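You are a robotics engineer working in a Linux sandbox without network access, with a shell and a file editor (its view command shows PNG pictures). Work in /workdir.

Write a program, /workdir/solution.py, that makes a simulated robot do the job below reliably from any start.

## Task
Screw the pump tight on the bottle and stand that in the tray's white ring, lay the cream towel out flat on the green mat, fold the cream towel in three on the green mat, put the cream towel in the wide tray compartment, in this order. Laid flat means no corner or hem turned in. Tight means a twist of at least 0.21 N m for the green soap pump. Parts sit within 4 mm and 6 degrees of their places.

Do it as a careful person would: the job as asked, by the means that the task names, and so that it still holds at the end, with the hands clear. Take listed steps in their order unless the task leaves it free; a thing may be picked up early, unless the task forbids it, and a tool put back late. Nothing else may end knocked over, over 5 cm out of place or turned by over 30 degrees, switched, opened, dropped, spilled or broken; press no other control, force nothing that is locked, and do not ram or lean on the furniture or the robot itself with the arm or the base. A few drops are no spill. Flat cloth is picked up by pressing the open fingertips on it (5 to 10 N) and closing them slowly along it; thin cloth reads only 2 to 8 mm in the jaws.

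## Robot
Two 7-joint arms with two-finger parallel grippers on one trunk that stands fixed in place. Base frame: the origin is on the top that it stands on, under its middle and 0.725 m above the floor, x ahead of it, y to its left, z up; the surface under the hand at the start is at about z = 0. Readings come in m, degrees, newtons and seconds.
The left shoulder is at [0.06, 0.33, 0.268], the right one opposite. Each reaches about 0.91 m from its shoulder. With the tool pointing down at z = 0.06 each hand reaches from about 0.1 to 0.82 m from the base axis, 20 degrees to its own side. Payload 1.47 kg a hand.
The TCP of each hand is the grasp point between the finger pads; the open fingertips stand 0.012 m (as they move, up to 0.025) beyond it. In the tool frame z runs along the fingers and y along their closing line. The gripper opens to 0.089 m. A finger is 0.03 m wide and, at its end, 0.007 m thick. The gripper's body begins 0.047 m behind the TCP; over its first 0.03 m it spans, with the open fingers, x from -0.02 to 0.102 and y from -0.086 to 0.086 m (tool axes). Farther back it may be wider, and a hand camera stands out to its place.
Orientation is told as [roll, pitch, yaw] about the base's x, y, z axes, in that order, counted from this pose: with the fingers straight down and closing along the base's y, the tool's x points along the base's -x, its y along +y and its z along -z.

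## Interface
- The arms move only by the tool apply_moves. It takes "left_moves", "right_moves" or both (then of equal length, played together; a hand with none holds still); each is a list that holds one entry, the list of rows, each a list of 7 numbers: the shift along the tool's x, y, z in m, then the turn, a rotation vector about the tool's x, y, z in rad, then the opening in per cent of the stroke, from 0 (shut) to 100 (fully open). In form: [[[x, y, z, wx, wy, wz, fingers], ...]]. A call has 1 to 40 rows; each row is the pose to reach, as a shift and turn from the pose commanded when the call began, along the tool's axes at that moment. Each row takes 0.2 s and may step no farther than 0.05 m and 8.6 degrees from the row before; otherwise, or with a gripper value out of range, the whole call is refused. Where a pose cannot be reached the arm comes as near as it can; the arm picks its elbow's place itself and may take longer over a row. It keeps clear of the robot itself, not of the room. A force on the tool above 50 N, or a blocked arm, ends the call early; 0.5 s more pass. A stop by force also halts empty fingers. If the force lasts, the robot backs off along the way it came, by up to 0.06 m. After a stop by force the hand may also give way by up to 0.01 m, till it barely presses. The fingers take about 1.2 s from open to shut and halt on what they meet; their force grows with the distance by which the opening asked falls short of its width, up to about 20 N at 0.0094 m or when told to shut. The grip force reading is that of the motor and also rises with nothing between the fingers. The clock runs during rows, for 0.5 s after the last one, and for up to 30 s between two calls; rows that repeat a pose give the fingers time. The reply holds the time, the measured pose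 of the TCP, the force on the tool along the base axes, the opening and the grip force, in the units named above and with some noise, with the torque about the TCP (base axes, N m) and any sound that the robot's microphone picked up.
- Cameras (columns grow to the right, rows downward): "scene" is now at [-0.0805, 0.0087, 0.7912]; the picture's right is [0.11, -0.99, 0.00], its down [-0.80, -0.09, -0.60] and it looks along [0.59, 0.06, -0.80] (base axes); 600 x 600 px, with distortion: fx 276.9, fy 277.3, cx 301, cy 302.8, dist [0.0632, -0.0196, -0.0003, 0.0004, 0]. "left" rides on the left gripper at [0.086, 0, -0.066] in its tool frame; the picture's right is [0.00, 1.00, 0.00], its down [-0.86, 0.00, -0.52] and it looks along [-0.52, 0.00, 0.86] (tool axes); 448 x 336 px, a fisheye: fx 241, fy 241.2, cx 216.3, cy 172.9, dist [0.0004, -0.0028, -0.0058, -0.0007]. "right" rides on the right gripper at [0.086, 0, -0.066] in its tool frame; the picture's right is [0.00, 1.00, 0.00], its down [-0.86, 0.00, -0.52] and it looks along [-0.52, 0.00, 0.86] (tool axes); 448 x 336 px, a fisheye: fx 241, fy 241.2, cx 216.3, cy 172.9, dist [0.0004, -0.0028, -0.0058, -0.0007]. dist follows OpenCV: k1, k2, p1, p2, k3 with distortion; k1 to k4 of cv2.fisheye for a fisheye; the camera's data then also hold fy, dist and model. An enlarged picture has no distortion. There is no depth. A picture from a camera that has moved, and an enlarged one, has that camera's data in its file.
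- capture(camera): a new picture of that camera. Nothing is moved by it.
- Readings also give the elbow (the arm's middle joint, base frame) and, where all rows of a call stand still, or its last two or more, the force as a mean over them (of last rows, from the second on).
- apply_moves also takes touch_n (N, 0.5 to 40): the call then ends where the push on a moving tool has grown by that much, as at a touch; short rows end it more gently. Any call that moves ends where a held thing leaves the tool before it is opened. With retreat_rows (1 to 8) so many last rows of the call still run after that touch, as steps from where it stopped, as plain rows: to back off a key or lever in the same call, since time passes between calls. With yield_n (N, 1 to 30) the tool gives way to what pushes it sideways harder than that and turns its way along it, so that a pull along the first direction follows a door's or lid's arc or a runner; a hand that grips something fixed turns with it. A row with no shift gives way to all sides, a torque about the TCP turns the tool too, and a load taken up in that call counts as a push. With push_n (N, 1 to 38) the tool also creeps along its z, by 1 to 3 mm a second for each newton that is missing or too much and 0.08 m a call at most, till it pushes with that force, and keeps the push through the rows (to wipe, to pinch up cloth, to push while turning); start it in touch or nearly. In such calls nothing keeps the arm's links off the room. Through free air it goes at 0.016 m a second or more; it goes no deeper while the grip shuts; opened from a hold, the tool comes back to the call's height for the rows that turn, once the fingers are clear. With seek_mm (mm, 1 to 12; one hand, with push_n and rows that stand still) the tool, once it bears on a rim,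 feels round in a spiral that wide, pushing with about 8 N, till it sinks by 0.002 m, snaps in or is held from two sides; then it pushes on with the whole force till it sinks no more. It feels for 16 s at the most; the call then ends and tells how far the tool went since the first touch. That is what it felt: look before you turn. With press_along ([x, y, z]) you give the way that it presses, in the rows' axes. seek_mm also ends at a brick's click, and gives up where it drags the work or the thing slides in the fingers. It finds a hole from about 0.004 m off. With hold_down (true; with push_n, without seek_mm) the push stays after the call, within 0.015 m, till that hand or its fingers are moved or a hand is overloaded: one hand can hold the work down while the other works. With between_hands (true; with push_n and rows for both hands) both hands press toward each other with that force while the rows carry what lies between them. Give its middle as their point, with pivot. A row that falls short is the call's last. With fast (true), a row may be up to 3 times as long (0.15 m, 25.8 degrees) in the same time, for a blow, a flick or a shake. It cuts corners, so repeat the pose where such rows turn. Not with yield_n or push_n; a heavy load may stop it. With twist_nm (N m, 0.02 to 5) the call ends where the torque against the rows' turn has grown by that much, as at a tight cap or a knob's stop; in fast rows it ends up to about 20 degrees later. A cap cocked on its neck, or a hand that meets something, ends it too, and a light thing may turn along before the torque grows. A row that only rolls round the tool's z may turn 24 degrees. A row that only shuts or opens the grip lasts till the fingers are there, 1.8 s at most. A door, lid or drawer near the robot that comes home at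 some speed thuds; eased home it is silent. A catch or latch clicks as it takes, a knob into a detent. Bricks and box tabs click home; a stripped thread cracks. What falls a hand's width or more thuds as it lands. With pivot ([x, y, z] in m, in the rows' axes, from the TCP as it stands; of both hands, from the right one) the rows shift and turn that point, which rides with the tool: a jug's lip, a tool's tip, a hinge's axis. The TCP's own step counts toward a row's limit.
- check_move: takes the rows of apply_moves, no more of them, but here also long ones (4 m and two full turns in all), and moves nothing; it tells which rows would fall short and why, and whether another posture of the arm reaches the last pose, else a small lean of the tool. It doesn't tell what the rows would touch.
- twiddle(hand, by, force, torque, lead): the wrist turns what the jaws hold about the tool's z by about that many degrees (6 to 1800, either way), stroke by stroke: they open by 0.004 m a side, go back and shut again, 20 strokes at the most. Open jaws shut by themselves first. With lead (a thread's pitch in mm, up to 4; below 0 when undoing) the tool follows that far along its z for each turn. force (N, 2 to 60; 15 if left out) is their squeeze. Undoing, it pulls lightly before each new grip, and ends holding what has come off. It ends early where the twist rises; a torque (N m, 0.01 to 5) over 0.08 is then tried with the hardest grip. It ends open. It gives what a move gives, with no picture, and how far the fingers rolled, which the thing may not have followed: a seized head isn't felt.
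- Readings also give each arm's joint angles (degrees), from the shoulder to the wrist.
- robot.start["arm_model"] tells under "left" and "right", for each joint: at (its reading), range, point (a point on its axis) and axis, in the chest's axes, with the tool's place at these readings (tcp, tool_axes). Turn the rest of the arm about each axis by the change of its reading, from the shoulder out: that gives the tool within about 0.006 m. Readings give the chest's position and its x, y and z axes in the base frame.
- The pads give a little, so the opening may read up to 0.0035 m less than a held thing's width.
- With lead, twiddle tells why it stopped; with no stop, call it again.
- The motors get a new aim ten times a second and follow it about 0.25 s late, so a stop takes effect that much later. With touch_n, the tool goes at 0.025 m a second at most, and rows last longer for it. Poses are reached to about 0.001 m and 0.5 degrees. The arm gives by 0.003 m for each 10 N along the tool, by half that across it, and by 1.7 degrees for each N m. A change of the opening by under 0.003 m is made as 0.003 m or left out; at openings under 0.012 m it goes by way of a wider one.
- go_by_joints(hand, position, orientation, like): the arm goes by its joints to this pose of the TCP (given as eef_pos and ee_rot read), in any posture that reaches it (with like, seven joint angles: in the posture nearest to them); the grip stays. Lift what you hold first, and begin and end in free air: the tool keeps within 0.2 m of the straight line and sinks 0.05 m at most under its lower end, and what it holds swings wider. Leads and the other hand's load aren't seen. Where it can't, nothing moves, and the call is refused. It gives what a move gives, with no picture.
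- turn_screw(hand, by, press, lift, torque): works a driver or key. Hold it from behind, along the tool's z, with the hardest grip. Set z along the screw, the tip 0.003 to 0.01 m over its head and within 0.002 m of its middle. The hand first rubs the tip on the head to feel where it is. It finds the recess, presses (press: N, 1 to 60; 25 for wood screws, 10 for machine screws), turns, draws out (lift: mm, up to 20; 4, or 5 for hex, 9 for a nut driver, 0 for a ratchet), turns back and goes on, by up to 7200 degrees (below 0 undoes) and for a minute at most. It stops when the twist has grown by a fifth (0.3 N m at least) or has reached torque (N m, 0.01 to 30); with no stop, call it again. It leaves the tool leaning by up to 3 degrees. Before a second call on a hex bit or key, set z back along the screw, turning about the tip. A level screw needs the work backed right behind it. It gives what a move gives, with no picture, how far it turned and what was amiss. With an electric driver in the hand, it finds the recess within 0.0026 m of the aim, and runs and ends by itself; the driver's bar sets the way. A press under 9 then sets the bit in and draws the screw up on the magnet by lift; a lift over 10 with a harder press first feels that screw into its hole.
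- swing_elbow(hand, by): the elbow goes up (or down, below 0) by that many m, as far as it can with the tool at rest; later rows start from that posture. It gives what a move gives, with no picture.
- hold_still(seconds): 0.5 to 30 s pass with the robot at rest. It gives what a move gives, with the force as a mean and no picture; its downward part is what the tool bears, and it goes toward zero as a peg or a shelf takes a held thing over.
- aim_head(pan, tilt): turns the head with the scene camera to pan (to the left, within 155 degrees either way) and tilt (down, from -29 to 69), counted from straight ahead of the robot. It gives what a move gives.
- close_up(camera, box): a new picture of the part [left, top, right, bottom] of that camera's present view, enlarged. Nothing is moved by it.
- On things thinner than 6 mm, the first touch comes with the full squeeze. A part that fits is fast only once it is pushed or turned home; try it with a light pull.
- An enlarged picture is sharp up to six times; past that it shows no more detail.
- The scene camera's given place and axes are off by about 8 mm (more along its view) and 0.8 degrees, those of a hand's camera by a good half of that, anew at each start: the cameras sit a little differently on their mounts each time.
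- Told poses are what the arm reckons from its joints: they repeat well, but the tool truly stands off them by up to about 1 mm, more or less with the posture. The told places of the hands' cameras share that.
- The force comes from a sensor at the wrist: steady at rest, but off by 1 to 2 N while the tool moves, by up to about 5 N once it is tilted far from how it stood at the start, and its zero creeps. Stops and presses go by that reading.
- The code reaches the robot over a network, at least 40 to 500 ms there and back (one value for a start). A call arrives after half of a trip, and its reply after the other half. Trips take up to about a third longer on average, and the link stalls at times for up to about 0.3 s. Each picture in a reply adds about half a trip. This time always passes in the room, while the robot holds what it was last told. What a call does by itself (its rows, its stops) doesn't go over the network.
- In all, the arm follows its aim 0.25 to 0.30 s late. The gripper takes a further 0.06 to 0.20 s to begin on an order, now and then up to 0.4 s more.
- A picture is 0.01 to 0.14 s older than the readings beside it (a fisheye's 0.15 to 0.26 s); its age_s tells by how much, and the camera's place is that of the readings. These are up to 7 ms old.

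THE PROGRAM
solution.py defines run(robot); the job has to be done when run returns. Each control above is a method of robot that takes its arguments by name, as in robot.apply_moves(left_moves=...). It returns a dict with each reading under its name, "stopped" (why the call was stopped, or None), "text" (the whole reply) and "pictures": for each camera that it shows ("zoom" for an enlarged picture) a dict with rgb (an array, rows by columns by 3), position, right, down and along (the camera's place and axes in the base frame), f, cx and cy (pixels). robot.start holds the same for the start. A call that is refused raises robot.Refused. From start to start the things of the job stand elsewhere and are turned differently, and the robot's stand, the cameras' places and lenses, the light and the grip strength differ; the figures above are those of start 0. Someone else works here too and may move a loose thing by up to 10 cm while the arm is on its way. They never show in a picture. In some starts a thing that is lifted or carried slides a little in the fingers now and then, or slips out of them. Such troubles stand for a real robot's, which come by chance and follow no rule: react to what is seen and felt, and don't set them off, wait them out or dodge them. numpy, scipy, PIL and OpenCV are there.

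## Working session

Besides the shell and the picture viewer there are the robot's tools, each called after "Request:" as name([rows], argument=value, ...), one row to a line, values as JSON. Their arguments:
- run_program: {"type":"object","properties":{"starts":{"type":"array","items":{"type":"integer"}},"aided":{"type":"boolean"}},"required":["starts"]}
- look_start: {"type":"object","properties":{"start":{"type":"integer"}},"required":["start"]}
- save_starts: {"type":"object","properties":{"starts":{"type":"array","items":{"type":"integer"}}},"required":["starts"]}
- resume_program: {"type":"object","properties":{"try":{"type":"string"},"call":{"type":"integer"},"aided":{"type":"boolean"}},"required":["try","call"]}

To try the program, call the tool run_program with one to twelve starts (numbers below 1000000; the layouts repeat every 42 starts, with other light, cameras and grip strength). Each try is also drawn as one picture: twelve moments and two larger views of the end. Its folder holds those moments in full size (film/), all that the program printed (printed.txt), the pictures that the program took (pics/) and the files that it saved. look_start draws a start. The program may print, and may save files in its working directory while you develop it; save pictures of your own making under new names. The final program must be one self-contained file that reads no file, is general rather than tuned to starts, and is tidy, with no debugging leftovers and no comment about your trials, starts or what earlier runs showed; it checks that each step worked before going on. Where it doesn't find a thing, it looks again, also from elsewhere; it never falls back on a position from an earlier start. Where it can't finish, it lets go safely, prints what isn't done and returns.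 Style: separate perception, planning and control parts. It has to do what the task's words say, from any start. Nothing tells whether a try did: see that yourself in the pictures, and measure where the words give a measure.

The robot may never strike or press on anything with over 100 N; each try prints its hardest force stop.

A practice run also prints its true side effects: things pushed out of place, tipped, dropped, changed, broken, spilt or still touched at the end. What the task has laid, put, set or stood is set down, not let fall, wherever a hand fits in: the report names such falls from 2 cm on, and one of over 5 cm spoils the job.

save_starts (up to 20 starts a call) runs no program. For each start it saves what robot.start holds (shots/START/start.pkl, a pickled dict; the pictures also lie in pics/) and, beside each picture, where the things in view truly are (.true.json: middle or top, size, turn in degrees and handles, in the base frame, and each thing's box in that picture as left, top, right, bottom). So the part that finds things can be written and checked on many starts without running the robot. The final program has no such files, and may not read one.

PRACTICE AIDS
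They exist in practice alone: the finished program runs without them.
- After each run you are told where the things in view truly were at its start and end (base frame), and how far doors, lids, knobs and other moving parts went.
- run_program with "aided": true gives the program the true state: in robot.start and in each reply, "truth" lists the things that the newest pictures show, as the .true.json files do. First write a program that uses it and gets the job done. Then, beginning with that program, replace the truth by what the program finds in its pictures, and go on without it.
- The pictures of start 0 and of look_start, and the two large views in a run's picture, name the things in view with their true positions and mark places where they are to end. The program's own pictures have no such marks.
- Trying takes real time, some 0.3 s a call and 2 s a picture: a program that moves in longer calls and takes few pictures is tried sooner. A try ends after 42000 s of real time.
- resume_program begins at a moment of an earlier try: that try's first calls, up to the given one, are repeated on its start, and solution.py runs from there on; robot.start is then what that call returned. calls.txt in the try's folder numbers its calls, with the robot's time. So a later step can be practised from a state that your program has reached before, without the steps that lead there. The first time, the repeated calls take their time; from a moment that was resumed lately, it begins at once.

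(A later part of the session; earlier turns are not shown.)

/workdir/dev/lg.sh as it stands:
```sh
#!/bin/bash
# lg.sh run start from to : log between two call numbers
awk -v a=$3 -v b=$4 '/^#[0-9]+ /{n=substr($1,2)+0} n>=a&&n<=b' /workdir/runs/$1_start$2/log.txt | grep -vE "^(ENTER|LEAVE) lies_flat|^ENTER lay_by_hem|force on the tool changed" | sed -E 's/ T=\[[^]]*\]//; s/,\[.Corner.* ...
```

```bash
cd /workdir; dev/lg.sh 022 59 203 210 400; echo; dev/lg.sh 022 59 253 268; echo; dev/lg.sh 022 78 190 210 400; echo;  dev/lg.sh 022 71 207 222;  echo; dev/lg.sh 022 53 210 222
```

```text
#203 close_up {'camera': 'scene', 'box': [182, 206, 413, 437]}
   towel [[0.045, -0.211, 0.006], [0.196, -0.161, 0.008], [0.334, 0.167, 0.003], [0.085, 0.201, 0.003]] 0.93 0.031
   towel [[0.045, -0.211, 0.006], [0.196, -0.161, 0.008], [0.334, 0.167, 0.003], [0.085, 0.201, 0.003]] 0.93 0.031
LOOK 203 Outline(area=0.94 Box([ 0.1845 -0.0198],84.2,[0.4083 0.2535]) short=0.0606 folds=0 hems [(s, 1.5), (L, 1.9), (L, 4.6)]
TAKE {'right': ([0.101, 0.169], -97, 270, 0, 0.04), 'left': ([0.311, 0.142], -97, 270, 0, 0.04)} merit 8.3 end {'left': ([0.336, 0.129, 0.034], [-0.0, -0.0, 165.0]), 'right': ([0.115, 0.188, 0.034], [-0.0, -0.0, 165.0])}
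#204 go_by  t=408.1 r [0.3612,-0.3303,0.3988] r=[0.1,-0.2,180.0] F=[0.1,-0.4,-0.2] g=0.0449/0.1
#205 go_by_joints REFUSED it found no way there; nothing moved
#206 go_by  t=409.1 r [0.3614,-0.3302,0.3991] r=[0.1,-0.2,180.0] F=[0.7,-0.3,0.3] g=0.0449/0.0
#207 go_by_joints REFUSED it found no way there; nothing moved
RAISE lay_by_hem Mishap('the right arm finds no way')
ENTER free_hands ()
LEAVE free_hands None
#208 go_by  t=411.1 r [0.496,-0.3299,0.7409] r=[0.2,71.8,-179.9] F=[0.5,-0.1,-0.3] g=0.0449/0.1
#209 close_up {'camera': 'scene', 'box': [182, 206, 413, 437]}
   towel [[0.045, -0.211, 0.006], [0.196, -0.161, 0.008], [0.334, 0.167, 0.003], [0.085, 0.201, 0.003]] 0.93 0.031
   towel [[0.045, -0.211, 0.006], [0.196, -0.161, 0.008], [0.334, 0.167, 0.003], [0.085, 0.201, 0.003]] 0.93 0.031
LOOK 209 Outline(area=0.94 Box([ 0.1845 -0.0198],84.2,[0.4083 0.2536]) short=0.0607 folds=0 hems [(s, 1.5), (L, 1.8), (L, 4.6)]
TAKE {'right': ([0.101, 0.169], -97, 270, 0, 0.04), 'left': ([0.311, 0.142], -97, 270, 0, 0.04)} merit 8.0 end {'left': ([0.336, 0.129, 0.034], [-0.0, -0.0, 165.0]), 'right': ([0.115, 0.188, 0.034], [-0.0, -0.0, 165.0])}
#210 go_by  t=417.2 r [0.3612,-0.3297,0.3987] r=[0.0,0.1,179.9] F=[0.7,-0.1,0.0] g=0.0449/0.0

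#253 close_up {'camera': 'scene', 'box': [182, 206, 413, 437]}
   towel [[0.008, -0.172, 0.005], [0.249, -0.23, 0.03], [0.339, 0.14, 0.003], [0.12, 0.21, 0.003]] 0.93 0.03
   towel [[0.008, -0.172, 0.005], [0.249, -0.23, 0.03], [0.339, 0.14, 0.003], [0.12, 0.21, 0.003]] 0.93 0.03
LOOK 253 Outline(area=0.95 Box([ 0.1734 -0.0166],77.5,[0.3891 0.2586]) short=0.0206 folds=0 hems [(s, 1.6), (L, 4.4), (L, 4.7), (s, 5.1)]
TAKE {'left': ([0.315, 0.123], 167, 90, 0, 0.04), 'right': ([0.224, -0.162], 167, 90, 25, 0.04)} merit 4.7 end {'left': ([0.314, 0.167, 0.034], [-22.0, 3.0, -105.0]), 'right': ([0.214, -0.21, 0.034], [-18.0, -13.0, -103.0])}
#254 go_by  t=503.4 l [0.3148,0.123,0.1202] r=[0.1,0.0,-103.0] F=[0.2,0.2,0.3] g=0.0439/0.0
#255 go_by  t=504.8 r [0.465,-0.1372,0.3716] r=[7.9,23.1,-140.8] F=[0.4,0.2,-0.1] g=0.0449/0.0
#256 go_by  t=506.2 r [0.2247,-0.1545,0.1241] r=[0.2,-25.2,-102.9] F=[0.5,0.0,0.0] g=0.0449/0.1
#257 close_up {'camera': 'scene', 'box': [182, 206, 413, 437]}
   towel [[0.008, -0.172, 0.005], [0.249, -0.23, 0.03], [0.339, 0.14, 0.003], [0.12, 0.21, 0.003]] 0.93 0.03
#258 check_move every row is in reach
CHECK True {'left': [-3.0, 0.0, 3.0, 0.0, 1.0, -0.0, -1.0], 'right': [-2.0, 0.0, 2.0, 0.0, 0.0, -0.0, -0.0]}
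#259 apply  t=507.9 l [0.3151,0.1233,0.0552] r=[-0.2,0.0,-103.0] F=[-0.4,0.1,0.4] g=0.0401/0.1
#259 apply  t=507.9 r [0.2267,-0.1527,0.06] r=[0.0,-24.9,-103.1] F=[0.8,0.3,-0.2] g=0.0396/0.0
#260 apply {'touch_n': 3} t=510.3 l [0.3154,0.1234,0.0278] r=[-0.2,0.0,-103.0] F=[0.3,0.3,1.8] g=0.0401/0.5
#261 apply {'touch_n': 3} t=512.8 r [0.2262,-0.1532,0.0304] r=[0.0,-24.8,-103.0] F=[0.4,0.4,2.5] g=0.0396/0.3
#262 apply {'push_n': 8} t=515.4 l [0.3162,0.1229,0.0279] r=[-0.2,-0.1,-103.1] F=[-1.0,0.6,7.5] g=0.0055/17.5
#263 apply {'push_n': 8} t=518.2 r [0.2261,-0.1527,0.0305] r=[0.3,-24.7,-103.1] F=[1.0,-0.5,9.3] g=0.0053/16.4
#264 apply  t=519.6 l [0.3151,0.1239,0.0331] r=[-0.2,-0.1,-103.1] F=[-0.2,-0.1,0.2] g=0.0043/28.8
#264 apply  t=519.6 r [0.2252,-0.1535,0.0358] r=[0.3,-24.8,-103.0] F=[0.7,0.4,0.0] g=0.0041/28.0
LAY Box([0.1834 0.0003],75.1,[0.418 0.257]) 77>75 span 0.390 onward -15
#265 apply  t=524.1 l [0.065,0.1824,0.2795] r=[-41.3,19.5,-112.1] F=[0.1,-1.1,-0.1] g=0.0043/28.4
#265 apply  t=524.1 r [-0.009,-0.0989,0.2808] r=[-2.5,-22.5,-104.2] F=[1.1,2.1,-0.5] g=0.0041/27.5
ENTER stretch (0.402)
#266 apply {'touch_n': 3} t=525.5 l [0.0662,0.1836,0.2793] r=[-41.3,19.5,-112.0] F=[-0.1,-2.8,0.0] g=0.0043/27.7
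#266 apply {'touch_n': 3} t=525.5 r [-0.0094,-0.1005,0.2807] r=[-2.4,-22.4,-104.4] F=[1.2,3.3,-0.5] g=0.0041/27.5
LEAVE stretch 0.294
#267 apply  t=531.0 l [0.301,0.1213,0.0334] r=[-22.4,3.0,-105.8] F=[0.0,0.2,0.1] g=0.0043/28.2
#267 apply  t=531.0 r [0.2281,-0.1649,0.0359] r=[-17.7,-13.5,-103.1] F=[-0.4,0.7,2.1] g=0.0041/28.0
#268 apply  t=532.8 l [0.3008,0.1212,0.0334] r=[-22.4,3.0,-105.8] F=[0.3,0.1,0.3] g=0.0444/0.1
#268 apply  t=532.8 r [0.2282,-0.1647,0.0354] r=[-17.9,-13.5,-102.9] F=[0.3,0.4,1.7] g=0.0439/0.1

#190 close_up {'camera': 'scene', 'box': [192, 214, 421, 444]}
   towel [[0.059, 0.222, 0.003], [0.253, 0.195, 0.003], [0.212, -0.217, 0.003], [0.013, -0.185, 0.008]] 0.84 0.031
   towel [[0.059, 0.222, 0.003], [0.253, 0.195, 0.003], [0.212, -0.217, 0.003], [0.013, -0.185, 0.008]] 0.84 0.031
LOOK 190 Outline(area=0.86 Box([0.145  0.0043],83.5,[0.4128 0.2215]) short=0.0245 folds=0 hems [(L, 2.2), (s, 2.6), (s, 2.9), (L, 3.0)]
TAKE {'left': ([0.097, 0.189], -97, 270, 25, 0.04), 'right': ([0.264, 0.168], -97, 270, 25, 0.04)} merit 2.4 end {'left': ([0.074, 0.171, 0.034], [-14.0, -18.0, 176.0]), 'right': ([0.302, 0.146, 0.034], [-0.0, -0.0, 174.0])}
#191 go_by  t=470.5 l [0.1047,0.1887,0.124] r=[-0.1,-25.2,172.6] F=[0.3,-0.5,-0.2] g=0.0445/0.0
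#192 go_by  t=472.3 r [0.5492,-0.015,0.4186] r=[-23.4,21.1,173.5] F=[-0.7,0.5,0.8] g=0.0445/0.0
#193 go_by  t=474.2 r [0.2712,0.1673,0.1228] r=[0.0,-24.8,172.6] F=[-0.3,-0.9,-0.7] g=0.0445/0.0
#194 close_up {'camera': 'scene', 'box': [192, 214, 421, 444]}
   towel [[0.059, 0.222, 0.003], [0.253, 0.195, 0.003], [0.212, -0.217, 0.003], [0.013, -0.185, 0.008]] 0.84 0.031
#195 check_move every row is in reach
CHECK True {'left': [1.0, 0.0, -1.0, 0.0, -1.0, -0.0, 1.0], 'right': [0.0, 0.0, 0.0, 0.0, -0.0, -0.0, 0.0]}
#196 apply  t=477.5 l [0.1057,0.1879,0.0588] r=[-0.1,-25.1,172.6] F=[-0.3,-0.2,0.0] g=0.0398/0.1
#196 apply  t=477.5 r [0.274,0.1666,0.0602] r=[0.1,-25.0,172.7] F=[-0.5,-1.2,-0.3] g=0.0398/0.1
#197 apply {'touch_n': 3} t=480.4 l [0.1062,0.1874,0.0311] r=[-0.1,-25.0,172.7] F=[-0.1,0.4,3.5] g=0.0398/0.0
#198 apply {'touch_n': 3} t=483.3 r [0.2738,0.1665,0.0322] r=[0.1,-25.0,172.7] F=[-0.4,-0.6,1.1] g=0.0398/0.2
#199 apply {'push_n': 8} t=486.9 l [0.1071,0.1866,0.0313] r=[0.3,-24.8,172.6] F=[-0.1,0.2,7.0] g=0.0039/27.0
#200 apply {'push_n': 8} t=490.3 r [0.2748,0.167,0.032] r=[0.2,-24.9,172.6] F=[-0.9,-2.4,7.9] g=0.0074/19.2
#201 apply  t=491.5 l [0.1063,0.1876,0.0368] r=[0.2,-24.9,172.6] F=[0.1,-0.4,-0.1] g=0.0039/27.7
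#201 apply  t=491.5 r [0.2737,0.1666,0.0349] r=[0.3,-24.9,172.6] F=[-0.3,-1.2,-0.4] g=0.0074/18.3
LAY Box([ 0.1707 -0.0047],173.8,[0.257 0.418]) 173>174 span 0.229 onward 84
#202 apply  t=498.2 l [0.0593,-0.2361,0.4385] r=[49.4,4.1,176.3] F=[8.1,-0.1,-0.9] g=0.0039/28.3
#202 apply  t=498.2 r [0.2335,-0.2574,0.4392] r=[-0.5,-0.4,173.9] F=[-8.5,-0.5,0.7] g=0.0074/18.5
ENTER stretch (0.241)
#203 apply {'touch_n': 3} t=499.6 l [0.0604,-0.2375,0.4387] r=[49.3,4.0,176.3] F=[3.5,-0.4,-0.9] g=0.0039/27.6
#203 apply {'touch_n': 3} t=499.6 r [0.2334,-0.2586,0.4383] r=[-0.4,-0.8,173.8] F=[-4.0,-0.6,0.2] g=0.0074/18.9
LEAVE stretch 0.1743
#204 apply  t=506.4 l [0.0978,0.085,0.0876] r=[-6.5,-13.0,174.3] F=[6.3,1.0,-4.0] g=0.0039/28.2
#204 apply  t=506.4 r [0.2683,0.0831,0.0757] r=[0.3,-0.1,174.2] F=[-7.2,-2.1,3.8] g=0.0074/18.1
      >> ['left hand out of reach, approached as far as the arm can: row 28 (row 28: the arm would meet the other arm; short by 0.02 m and 3.0 degrees)']
RAISE lay_by_hem Mishap('the towel was lost or a pose was out of reach')
ENTER free_hands ()
#205 apply  t=507.6 l [0.0976,0.086,0.084] r=[-6.7,-13.8,174.2] F=[7.7,1.0,-8.7] g=0.0039/27.5
#205 apply  t=507.6 r [0.2681,0.0842,0.0703] r=[0.3,-0.6,174.3] F=[-7.6,-1.6,8.3] g=0.0074/18.1
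      >> ['left hand out of reach, approached as far as the arm can: row 1 (row 1: the arm would meet the other arm; short by 0.012 m and 0.0 degrees)']
#206 apply  t=511.0 l [0.0988,0.0851,0.0842] r=[-6.2,-13.5,174.2] F=[0.0,-0.2,0.2] g=0.0441/0.1
#206 apply  t=511.0 r [0.266,0.0844,0.0712] r=[0.3,-1.9,174.3] F=[-0.4,-0.8,-0.3] g=0.0445/0.1
#207 apply  t=512.2 l [0.0931,0.0872,0.1013] r=[-6.8,-15.1,174.0] F=[-3.3,0.7,-7.9] g=0.0441/0.0
#207 apply  t=512.2 r [0.2688,0.0858,0.0763] r=[0.1,-2.7,174.2] F=[2.8,-1.0,7.6] g=0.0445/0.1
      >> ['right hand out of reach, approached as far as the arm can: row 1 (row 1: the arm would meet the other arm; short by 0.017 m and 3.0 degrees)']
LEAVE free_hands None
#208 go_by  t=515.0 r [0.5392,-0.0376,0.393] r=[-19.6,29.5,172.2] F=[-0.9,0.1,0.9] g=0.0445/0.1
#209 go_by  t=517.8 r [0.4972,-0.3293,0.7402] r=[-0.4,72.0,179.6] F=[-2.2,-0.2,2.5] g=0.0445/0.2
#210 go_by  t=520.5 l [0.3733,0.0256,0.3874] r=[15.4,25.3,172.3] F=[0.0,-0.2,0.0] g=0.0441/0.1

#207 close_up {'camera': 'scene', 'box': [177, 249, 349, 421]}
   towel [[0.596, 0.039, 0.003], [0.534, -0.195, 0.003], [0.189, -0.185, 0.032], [0.204, 0.047, 0.003]] 0.92 0.032
   towel [[0.596, 0.039, 0.003], [0.534, -0.195, 0.003], [0.189, -0.185, 0.032], [0.204, 0.047, 0.003]] 0.92 0.032
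LOOK 207 Outline(area=0.93 Box([ 0.3926 -0.0774],176.8,[0.3945 0.2534]) short=0.0308 folds=0 hems [(s, 2.3), (L, 3.0), (s, 3.5), (L, 5.7)]
TAKE {'left': ([0.573, 0.012], -92, 90, 0, 0.04), 'right': ([0.222, 0.021], -92, 270, 0, 0.04)} merit 6.2 end {'left': ([0.357, 0.075, 0.034], [-0.0, -0.0, 90.0]), 'right': ([0.358, -0.315, 0.034], [-0.0, -0.0, -90.0])}
#208 go_by  t=517.8 l [0.5733,0.0118,0.3598] r=[-0.1,-0.1,-1.5] F=[-0.1,0.2,0.7] g=0.0445/0.0
#209 go_by  t=519.8 l [0.5726,0.0116,0.1189] r=[0.1,0.2,-1.4] F=[-0.5,0.4,0.6] g=0.0445/0.0
#210 go_by  t=522.9 r [0.3615,-0.3302,0.399] r=[-0.1,0.1,-179.9] F=[0.6,0.0,0.3] g=0.0445/0.0
#211 go_by  t=525.3 r [0.2222,0.0212,0.1198] r=[0.2,0.1,178.4] F=[0.1,-0.5,0.1] g=0.0445/0.1
#212 close_up {'camera': 'scene', 'box': [177, 249, 349, 421]}
   towel [[0.596, 0.039, 0.003], [0.534, -0.195, 0.003], [0.189, -0.185, 0.032], [0.204, 0.047, 0.003]] 0.92 0.032
#213 check_move every row is in reach
CHECK True {'left': [-2.0, -1.0, 4.0, 0.0, -3.0, -1.0, 2.0], 'right': [-2.0, 0.0, 2.0, -0.0, -0.0, 0.0, 0.0]}
#214 apply  t=527.9 l [0.5733,0.0118,0.0554] r=[-0.1,-0.2,-1.5] F=[-0.5,-0.3,0.6] g=0.0394/0.0
#214 apply  t=527.9 r [0.2215,0.0213,0.0556] r=[0.1,0.1,178.3] F=[0.3,-0.1,0.2] g=0.0394/0.0
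#215 apply {'touch_n': 3} t=530.6 l [0.574,0.0106,0.029] r=[-0.1,-0.3,-1.5] F=[-0.6,0.5,2.5] g=0.0394/0.5
#216 apply {'touch_n': 3} t=533.1 r [0.2218,0.0215,0.0357] r=[0.0,0.1,178.3] F=[0.4,0.1,0.2] g=0.0394/0.0
#217 apply {'push_n': 8} t=536.4 l [0.575,0.0099,0.0285] r=[-0.4,-0.6,-1.6] F=[-0.3,-0.2,7.7] g=0.0044/28.2
#218 apply {'push_n': 8} t=547.9 r [0.2223,0.023,0.0281] r=[-0.1,0.1,178.4] F=[0.1,-0.5,8.2] g=0.0/1.7
#219 apply  t=549.2 l [0.5733,0.0109,0.0313] r=[-0.2,-0.3,-1.6] F=[0.0,-0.1,1.3] g=0.0044/28.2
#219 apply  t=549.2 r [0.2212,0.0213,0.0323] r=[0.1,-0.1,178.4] F=[0.4,0.2,0.2] g=0.0/0.1
RAISE lay_by_hem Mishap('the fingers closed on nothing')
ENTER free_hands ()
#220 apply  t=551.1 l [0.5732,0.011,0.0312] r=[-0.2,-0.3,-1.6] F=[-0.1,0.1,0.7] g=0.0445/0.1
#220 apply  t=551.1 r [0.2221,0.0207,0.0323] r=[0.1,-0.1,178.4] F=[0.2,0.3,-0.1] g=0.0449/0.1
#221 apply  t=552.8 l [0.5727,0.0113,0.1109] r=[-0.2,-0.3,-1.6] F=[-0.1,0.0,0.5] g=0.0445/0.1
#221 apply  t=552.8 r [0.2211,0.0202,0.1122] r=[0.1,-0.1,178.4] F=[0.3,0.0,-0.2] g=0.0449/0.1
LEAVE free_hands None
Traceback (most recent call last):
  File "solution.py", line 2565, in full
    job.run(); print('towel done',rig.reply['clock'],spy.n)
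    ~~~~~~~^^
  File "solution.py", line 2353, in run
    if self.step():
       ~~~~~~~~~^^
  File "solution.py", line 2363, in step
    seen = self.cloth.look((compartment(room.tray) if self.carried else room.mat).centre,
  File "solution.py", line 2525, in lk
    limit(); o=look(*a); tw(spy); b=o.rectangle()
    ~~~~~^^
  File "solution.py", line 2551, in limit
    if _tm.time()-spy.t0>minutes*60: raise RuntimeError('limit')
                                     ^^^^^^^^^^^^^^^^^^^^^^^^^^^
RuntimeError: limit


#210 close_up {'camera': 'scene', 'box': [216, 191, 384, 359]}
   towel [[0.414, 0.216, 0.003], [0.671, 0.22, 0.003], [0.656, -0.191, 0.003], [0.421, -0.191, 0.003]] 0.96 0.029
   towel [[0.414, 0.216, 0.003], [0.671, 0.22, 0.003], [0.656, -0.191, 0.003], [0.421, -0.191, 0.003]] 0.96 0.029
LOOK 210 Outline(area=0.97 Box([0.5419 0.0206],89.4,[0.3967 0.2608]) short=0.0221 folds=0 hems [(s, 1.9), (L, 2.3), (L, 2.5), (s, 4.3)]
TAKE {'left': ([0.441, 0.195], 0, 90, 0, 0.04), 'right': ([0.444, -0.172], 0, 270, 0, 0.04)} merit 10.7 end {'left': ([0.446, 0.21, 0.034], [-0.0, -0.0, 90.0]), 'right': ([0.445, -0.18, 0.034], [-0.0, -0.0, -90.0])}
#211 go_by  t=484.3 l [0.4409,0.1951,0.1202] r=[-0.1,-0.2,90.4] F=[0.0,-0.2,-0.5] g=0.0439/0.1
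#212 go_by  t=486.8 r [0.4439,-0.1709,0.1191] r=[0.0,-0.2,-89.2] F=[0.3,-0.5,0.2] g=0.0445/0.0
#213 close_up {'camera': 'scene', 'box': [216, 191, 384, 359]}
   towel [[0.414, 0.216, 0.003], [0.671, 0.22, 0.003], [0.656, -0.191, 0.003], [0.421, -0.191, 0.003]] 0.96 0.029
#214 check_move every row is in reach
CHECK True {'left': [2.0, -0.0, -2.0, 0.0, -0.0, -0.0, 0.0], 'right': [1.0, 0.0, -1.0, -0.0, -0.0, -0.0, -0.0]}
#215 apply  t=489.3 l [0.4409,0.1953,0.0548] r=[0.1,0.2,90.6] F=[-0.2,-0.1,-0.4] g=0.0401/0.1
#215 apply  t=489.3 r [0.4447,-0.172,0.0552] r=[0.0,0.3,-89.9] F=[0.0,-0.3,0.4] g=0.0394/0.1
#216 apply {'touch_n': 3} t=491.9 l [0.4415,0.1945,0.0283] r=[0.0,0.3,90.6] F=[0.2,-0.1,1.7] g=0.0401/0.5
#217 apply {'touch_n': 3} t=494.2 r [0.4449,-0.1718,0.035] r=[0.0,0.3,-89.9] F=[0.1,-0.6,0.3] g=0.0394/0.0
#218 apply {'push_n': 8} t=497.3 l [0.4444,0.1941,0.0282] r=[-0.2,0.5,90.6] F=[1.5,-0.6,8.3] g=0.0044/23.2
#219 apply {'push_n': 8} t=499.8 r [0.4442,-0.172,0.0315] r=[0.0,0.3,-89.9] F=[0.1,-0.6,0.3] g=0.0/18.7
#220 apply  t=500.9 l [0.4406,0.1941,0.0312] r=[0.3,0.4,90.6] F=[0.2,0.0,-0.1] g=0.0044/22.7
#220 apply  t=500.9 r [0.4442,-0.1719,0.0394] r=[0.0,0.3,-89.9] F=[-0.1,-0.7,0.6] g=0.0/18.6
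RAISE lay_by_hem Mishap('the fingers closed on nothing')
ENTER free_hands ()
#221 apply  t=502.7 l [0.4411,0.194,0.0313] r=[0.0,0.4,90.5] F=[0.0,-0.2,-0.7] g=0.0445/0.0
#221 apply  t=502.7 r [0.4445,-0.1718,0.0397] r=[0.1,0.3,-89.9] F=[0.1,-0.6,0.3] g=0.0445/0.1
#222 apply  t=504.4 l [0.441,0.1944,0.1124] r=[-0.1,0.4,90.6] F=[0.1,-0.3,-0.6] g=0.0445/0.1
#222 apply  t=504.4 r [0.4441,-0.1718,0.1196] r=[0.1,0.3,-89.9] F=[0.2,-0.5,0.1] g=0.0445/0.0
LEAVE free_hands None
```

```bash
cd /workdir && wc -l src/*.py dev/*.py && cat mk.sh && cat src/00_head.py src/10_geom.py
```

```text
    31 src/00_head.py
   103 src/10_geom.py
   107 src/20_pic.py
   109 src/21_scene.py
   147 src/22_pump_see.py
   192 src/24_towel_see.py
   119 src/30_arm.py
   167 src/35_plan.py
   147 src/36_pump_plan.py
   334 src/37_cloth_plan.py
   164 src/40_rig.py
   175 src/45_eyes.py
   376 src/50_pump.py
   165 src/60_towel.py
    91 src/62_laundry.py
    23 dev/e1.py
    13 dev/e10.py
     6 dev/e11.py
    35 dev/e12.py
     7 dev/e13.py
    23 dev/e2.py
    17 dev/e3.py
    26 dev/e4.py
    80 dev/e5.py
    82 dev/e6.py
    24 dev/e7.py
    60 dev/e8.py
    15 dev/e9.py
     9 dev/fmt.py
    45 dev/full.py
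    48 dev/hooks.py
     1 dev/ids.py
    15 dev/kin0.py
    96 dev/lib0.py
    19 dev/looks.py
    42 dev/mock.py
    58 dev/off.py
    18 dev/ov.py
    57 dev/pmock.py
    10 dev/quick.py
    19 dev/sites.py
     4 dev/sub.py
    47 dev/tmock.py
    22 dev/tp.py
    22 dev/track_test.py
    16 dev/tv.py
    46 dev/wrap.py
  3432 total
#!/bin/bash
# mk.sh experiment.py : library + hooks + experiment
cd /workdir; cat src/[0-8]*.py dev/hooks.py "$@" > solution.py; python3 -m py_compile solution.py && date
"""Screws the pump on the bottle, stands it in the ring, then flattens, folds and stows the towel.

Parts, in this order: geometry, perception, planning, control, and the job itself.
Lengths are in metres; angles are in degrees, except for joint vectors (radians).
"""
import itertools

import cv2
import numpy as np
from scipy import ndimage, optimize
from scipy.spatial.transform import Rotation

HANDS = ("left", "right")
OTHER = {"left": "right", "right": "left"}
SIDE = {"left": 1.0, "right": -1.0}
UP = np.array([0.0, 0.0, 1.0])
TOOL_DOWN = np.diag([-1.0, 1.0, -1.0])
STROKE = 0.089
TOWEL_SIZE = np.array([0.418, 0.257])
CAMERA_IN_TOOL = np.array([0.086, 0.0, -0.066])
SIGHT_PITCH = 17.0          # from the tool's z to the middle of the view that the fingers leave free


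class Failure(Exception):
    """A step could not be done."""


class Mishap(Failure):
    """An attempt went wrong in a way that a fresh look and another attempt may mend."""


# ---------------------------------------------------------------- geometry

def unit(v):
    v = np.asarray(v, float)
    return v / np.linalg.norm(v, axis=-1, keepdims=True)


def at_height(point, z):
    return np.array([point[0], point[1], z], float)


def heading(yaw):
    return np.array([np.cos(np.radians(yaw)), np.sin(np.radians(yaw)), 0.0])


def bearing(v):
    return float(np.degrees(np.arctan2(v[1], v[0])))


def wrap(angle, period=360.0):
    return (angle + period / 2) % period - period / 2


def turn(axis, angle):
    return Rotation.from_rotvec(unit(axis) * angle, degrees=True).as_matrix()


def tool(yaw, lean=0.0, towards=None):
    """Tool axes with the fingers down and the camera facing `yaw`; `lean` tips the fingers that way, or `towards`."""
    return turn(heading((yaw if towards is None else towards) + 90), -lean) @ turn(UP, yaw) @ TOOL_DOWN


def axes_from_reading(angles):
    return Rotation.from_euler("xyz", angles, degrees=True).as_matrix() @ TOOL_DOWN


def reading_from_axes(axes):
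    spin = axes @ TOOL_DOWN.T
    yaw = bearing(spin[:, 0])
    rest = turn(UP, -yaw) @ spin
    return np.array([bearing([rest[1, 1], -rest[1, 2]]), bearing([rest[0, 0], -rest[2, 0]]), yaw])


def viewpoint(target, yaw, distance, depression=90.0):
    """Tool pose from which the hand's camera looks at a target."""
    axes = tool(yaw, 90.0 - depression - SIGHT_PITCH)
    sight = tool(yaw, 90.0 - depression)[:, 2]
    return np.asarray(target) - sight * distance - axes @ CAMERA_IN_TOOL, axes


class Box:
    """A level rectangle; its first side runs along `yaw`."""

    def __init__(self, centre, yaw, size):
        self.centre, self.yaw, self.size = at_height(centre, 0.0), float(yaw), np.asarray(size, float)
        self.along, self.across = heading(yaw), heading(yaw + 90)

    def local(self, points):
        offset = np.asarray(points)[..., :2] - self.centre[:2]
        return np.stack([offset @ self.along[:2], offset @ self.across[:2]], -1)

    def world(self, u, v, z=0.0):
        u, v = np.asarray(u, float)[..., None], np.asarray(v, float)[..., None]
        return self.centre + u * self.along + v * self.across + z * UP

    def corners(self, z=0.0):
        return self.world(np.array([1, -1, -1, 1]) * self.size[0] / 2, np.array([1, 1, -1, -1]) * self.size[1] / 2, z)

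    def grid(self, *counts):
        """Points that are spread evenly over the rectangle, its outline included."""
        u, v = np.meshgrid(*(np.linspace(-0.5, 0.5, count) * size for count, size in zip(counts, self.size)))
        return self.world(u.ravel(), v.ravel())

    def facing(self, yaw):
        """The same rectangle with its first side as near to a bearing as may be."""
        quarters = int(round((yaw - self.yaw) / 90))
        return Box(self.centre, self.yaw + 90 * quarters, self.size[::-1] if quarters % 2 else self.size)

    def distance(self, points):
        """Level distance to the outline, negative inside."""
        excess = np.abs(self.local(points)) - self.size / 2
        return np.linalg.norm(np.maximum(excess, 0), axis=-1) + np.minimum(excess.max(-1), 0)


def steps_between(a, b, step, step_angle):
    angle = np.degrees(Rotation.from_matrix(a[1].T @ b[1]).magnitude())
    return max(1, int(np.ceil(max(np.linalg.norm(b[0] - a[0]) / step, angle / step_angle) - 1e-6)))


def interpolate(a, b, count):
    """`count` poses from just after pose a up to pose b."""
    spin = Rotation.from_matrix(a[1].T @ b[1]).as_rotvec()
    return [(a[0] + (b[0] - a[0]) * t, a[1] @ Rotation.from_rotvec(spin * t).as_matrix())
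            for t in np.arange(1, count + 1) / count]


def smoothed(start, track, width=5):
    """The running mean of a track of poses: it sets off and stops gently, so that what hangs from the hand hardly swings."""
    poses = [start] * (width - 1) + track + track[-1:] * (width - 1)
    positions, spins = np.array([pose[0] for pose in poses]), Rotation.from_matrix([pose[1] for pose in poses])
    return [(positions[i:i + width].mean(0), spins[i:i + width].mean().as_matrix()) for i in range(len(poses) - width + 1)]
```

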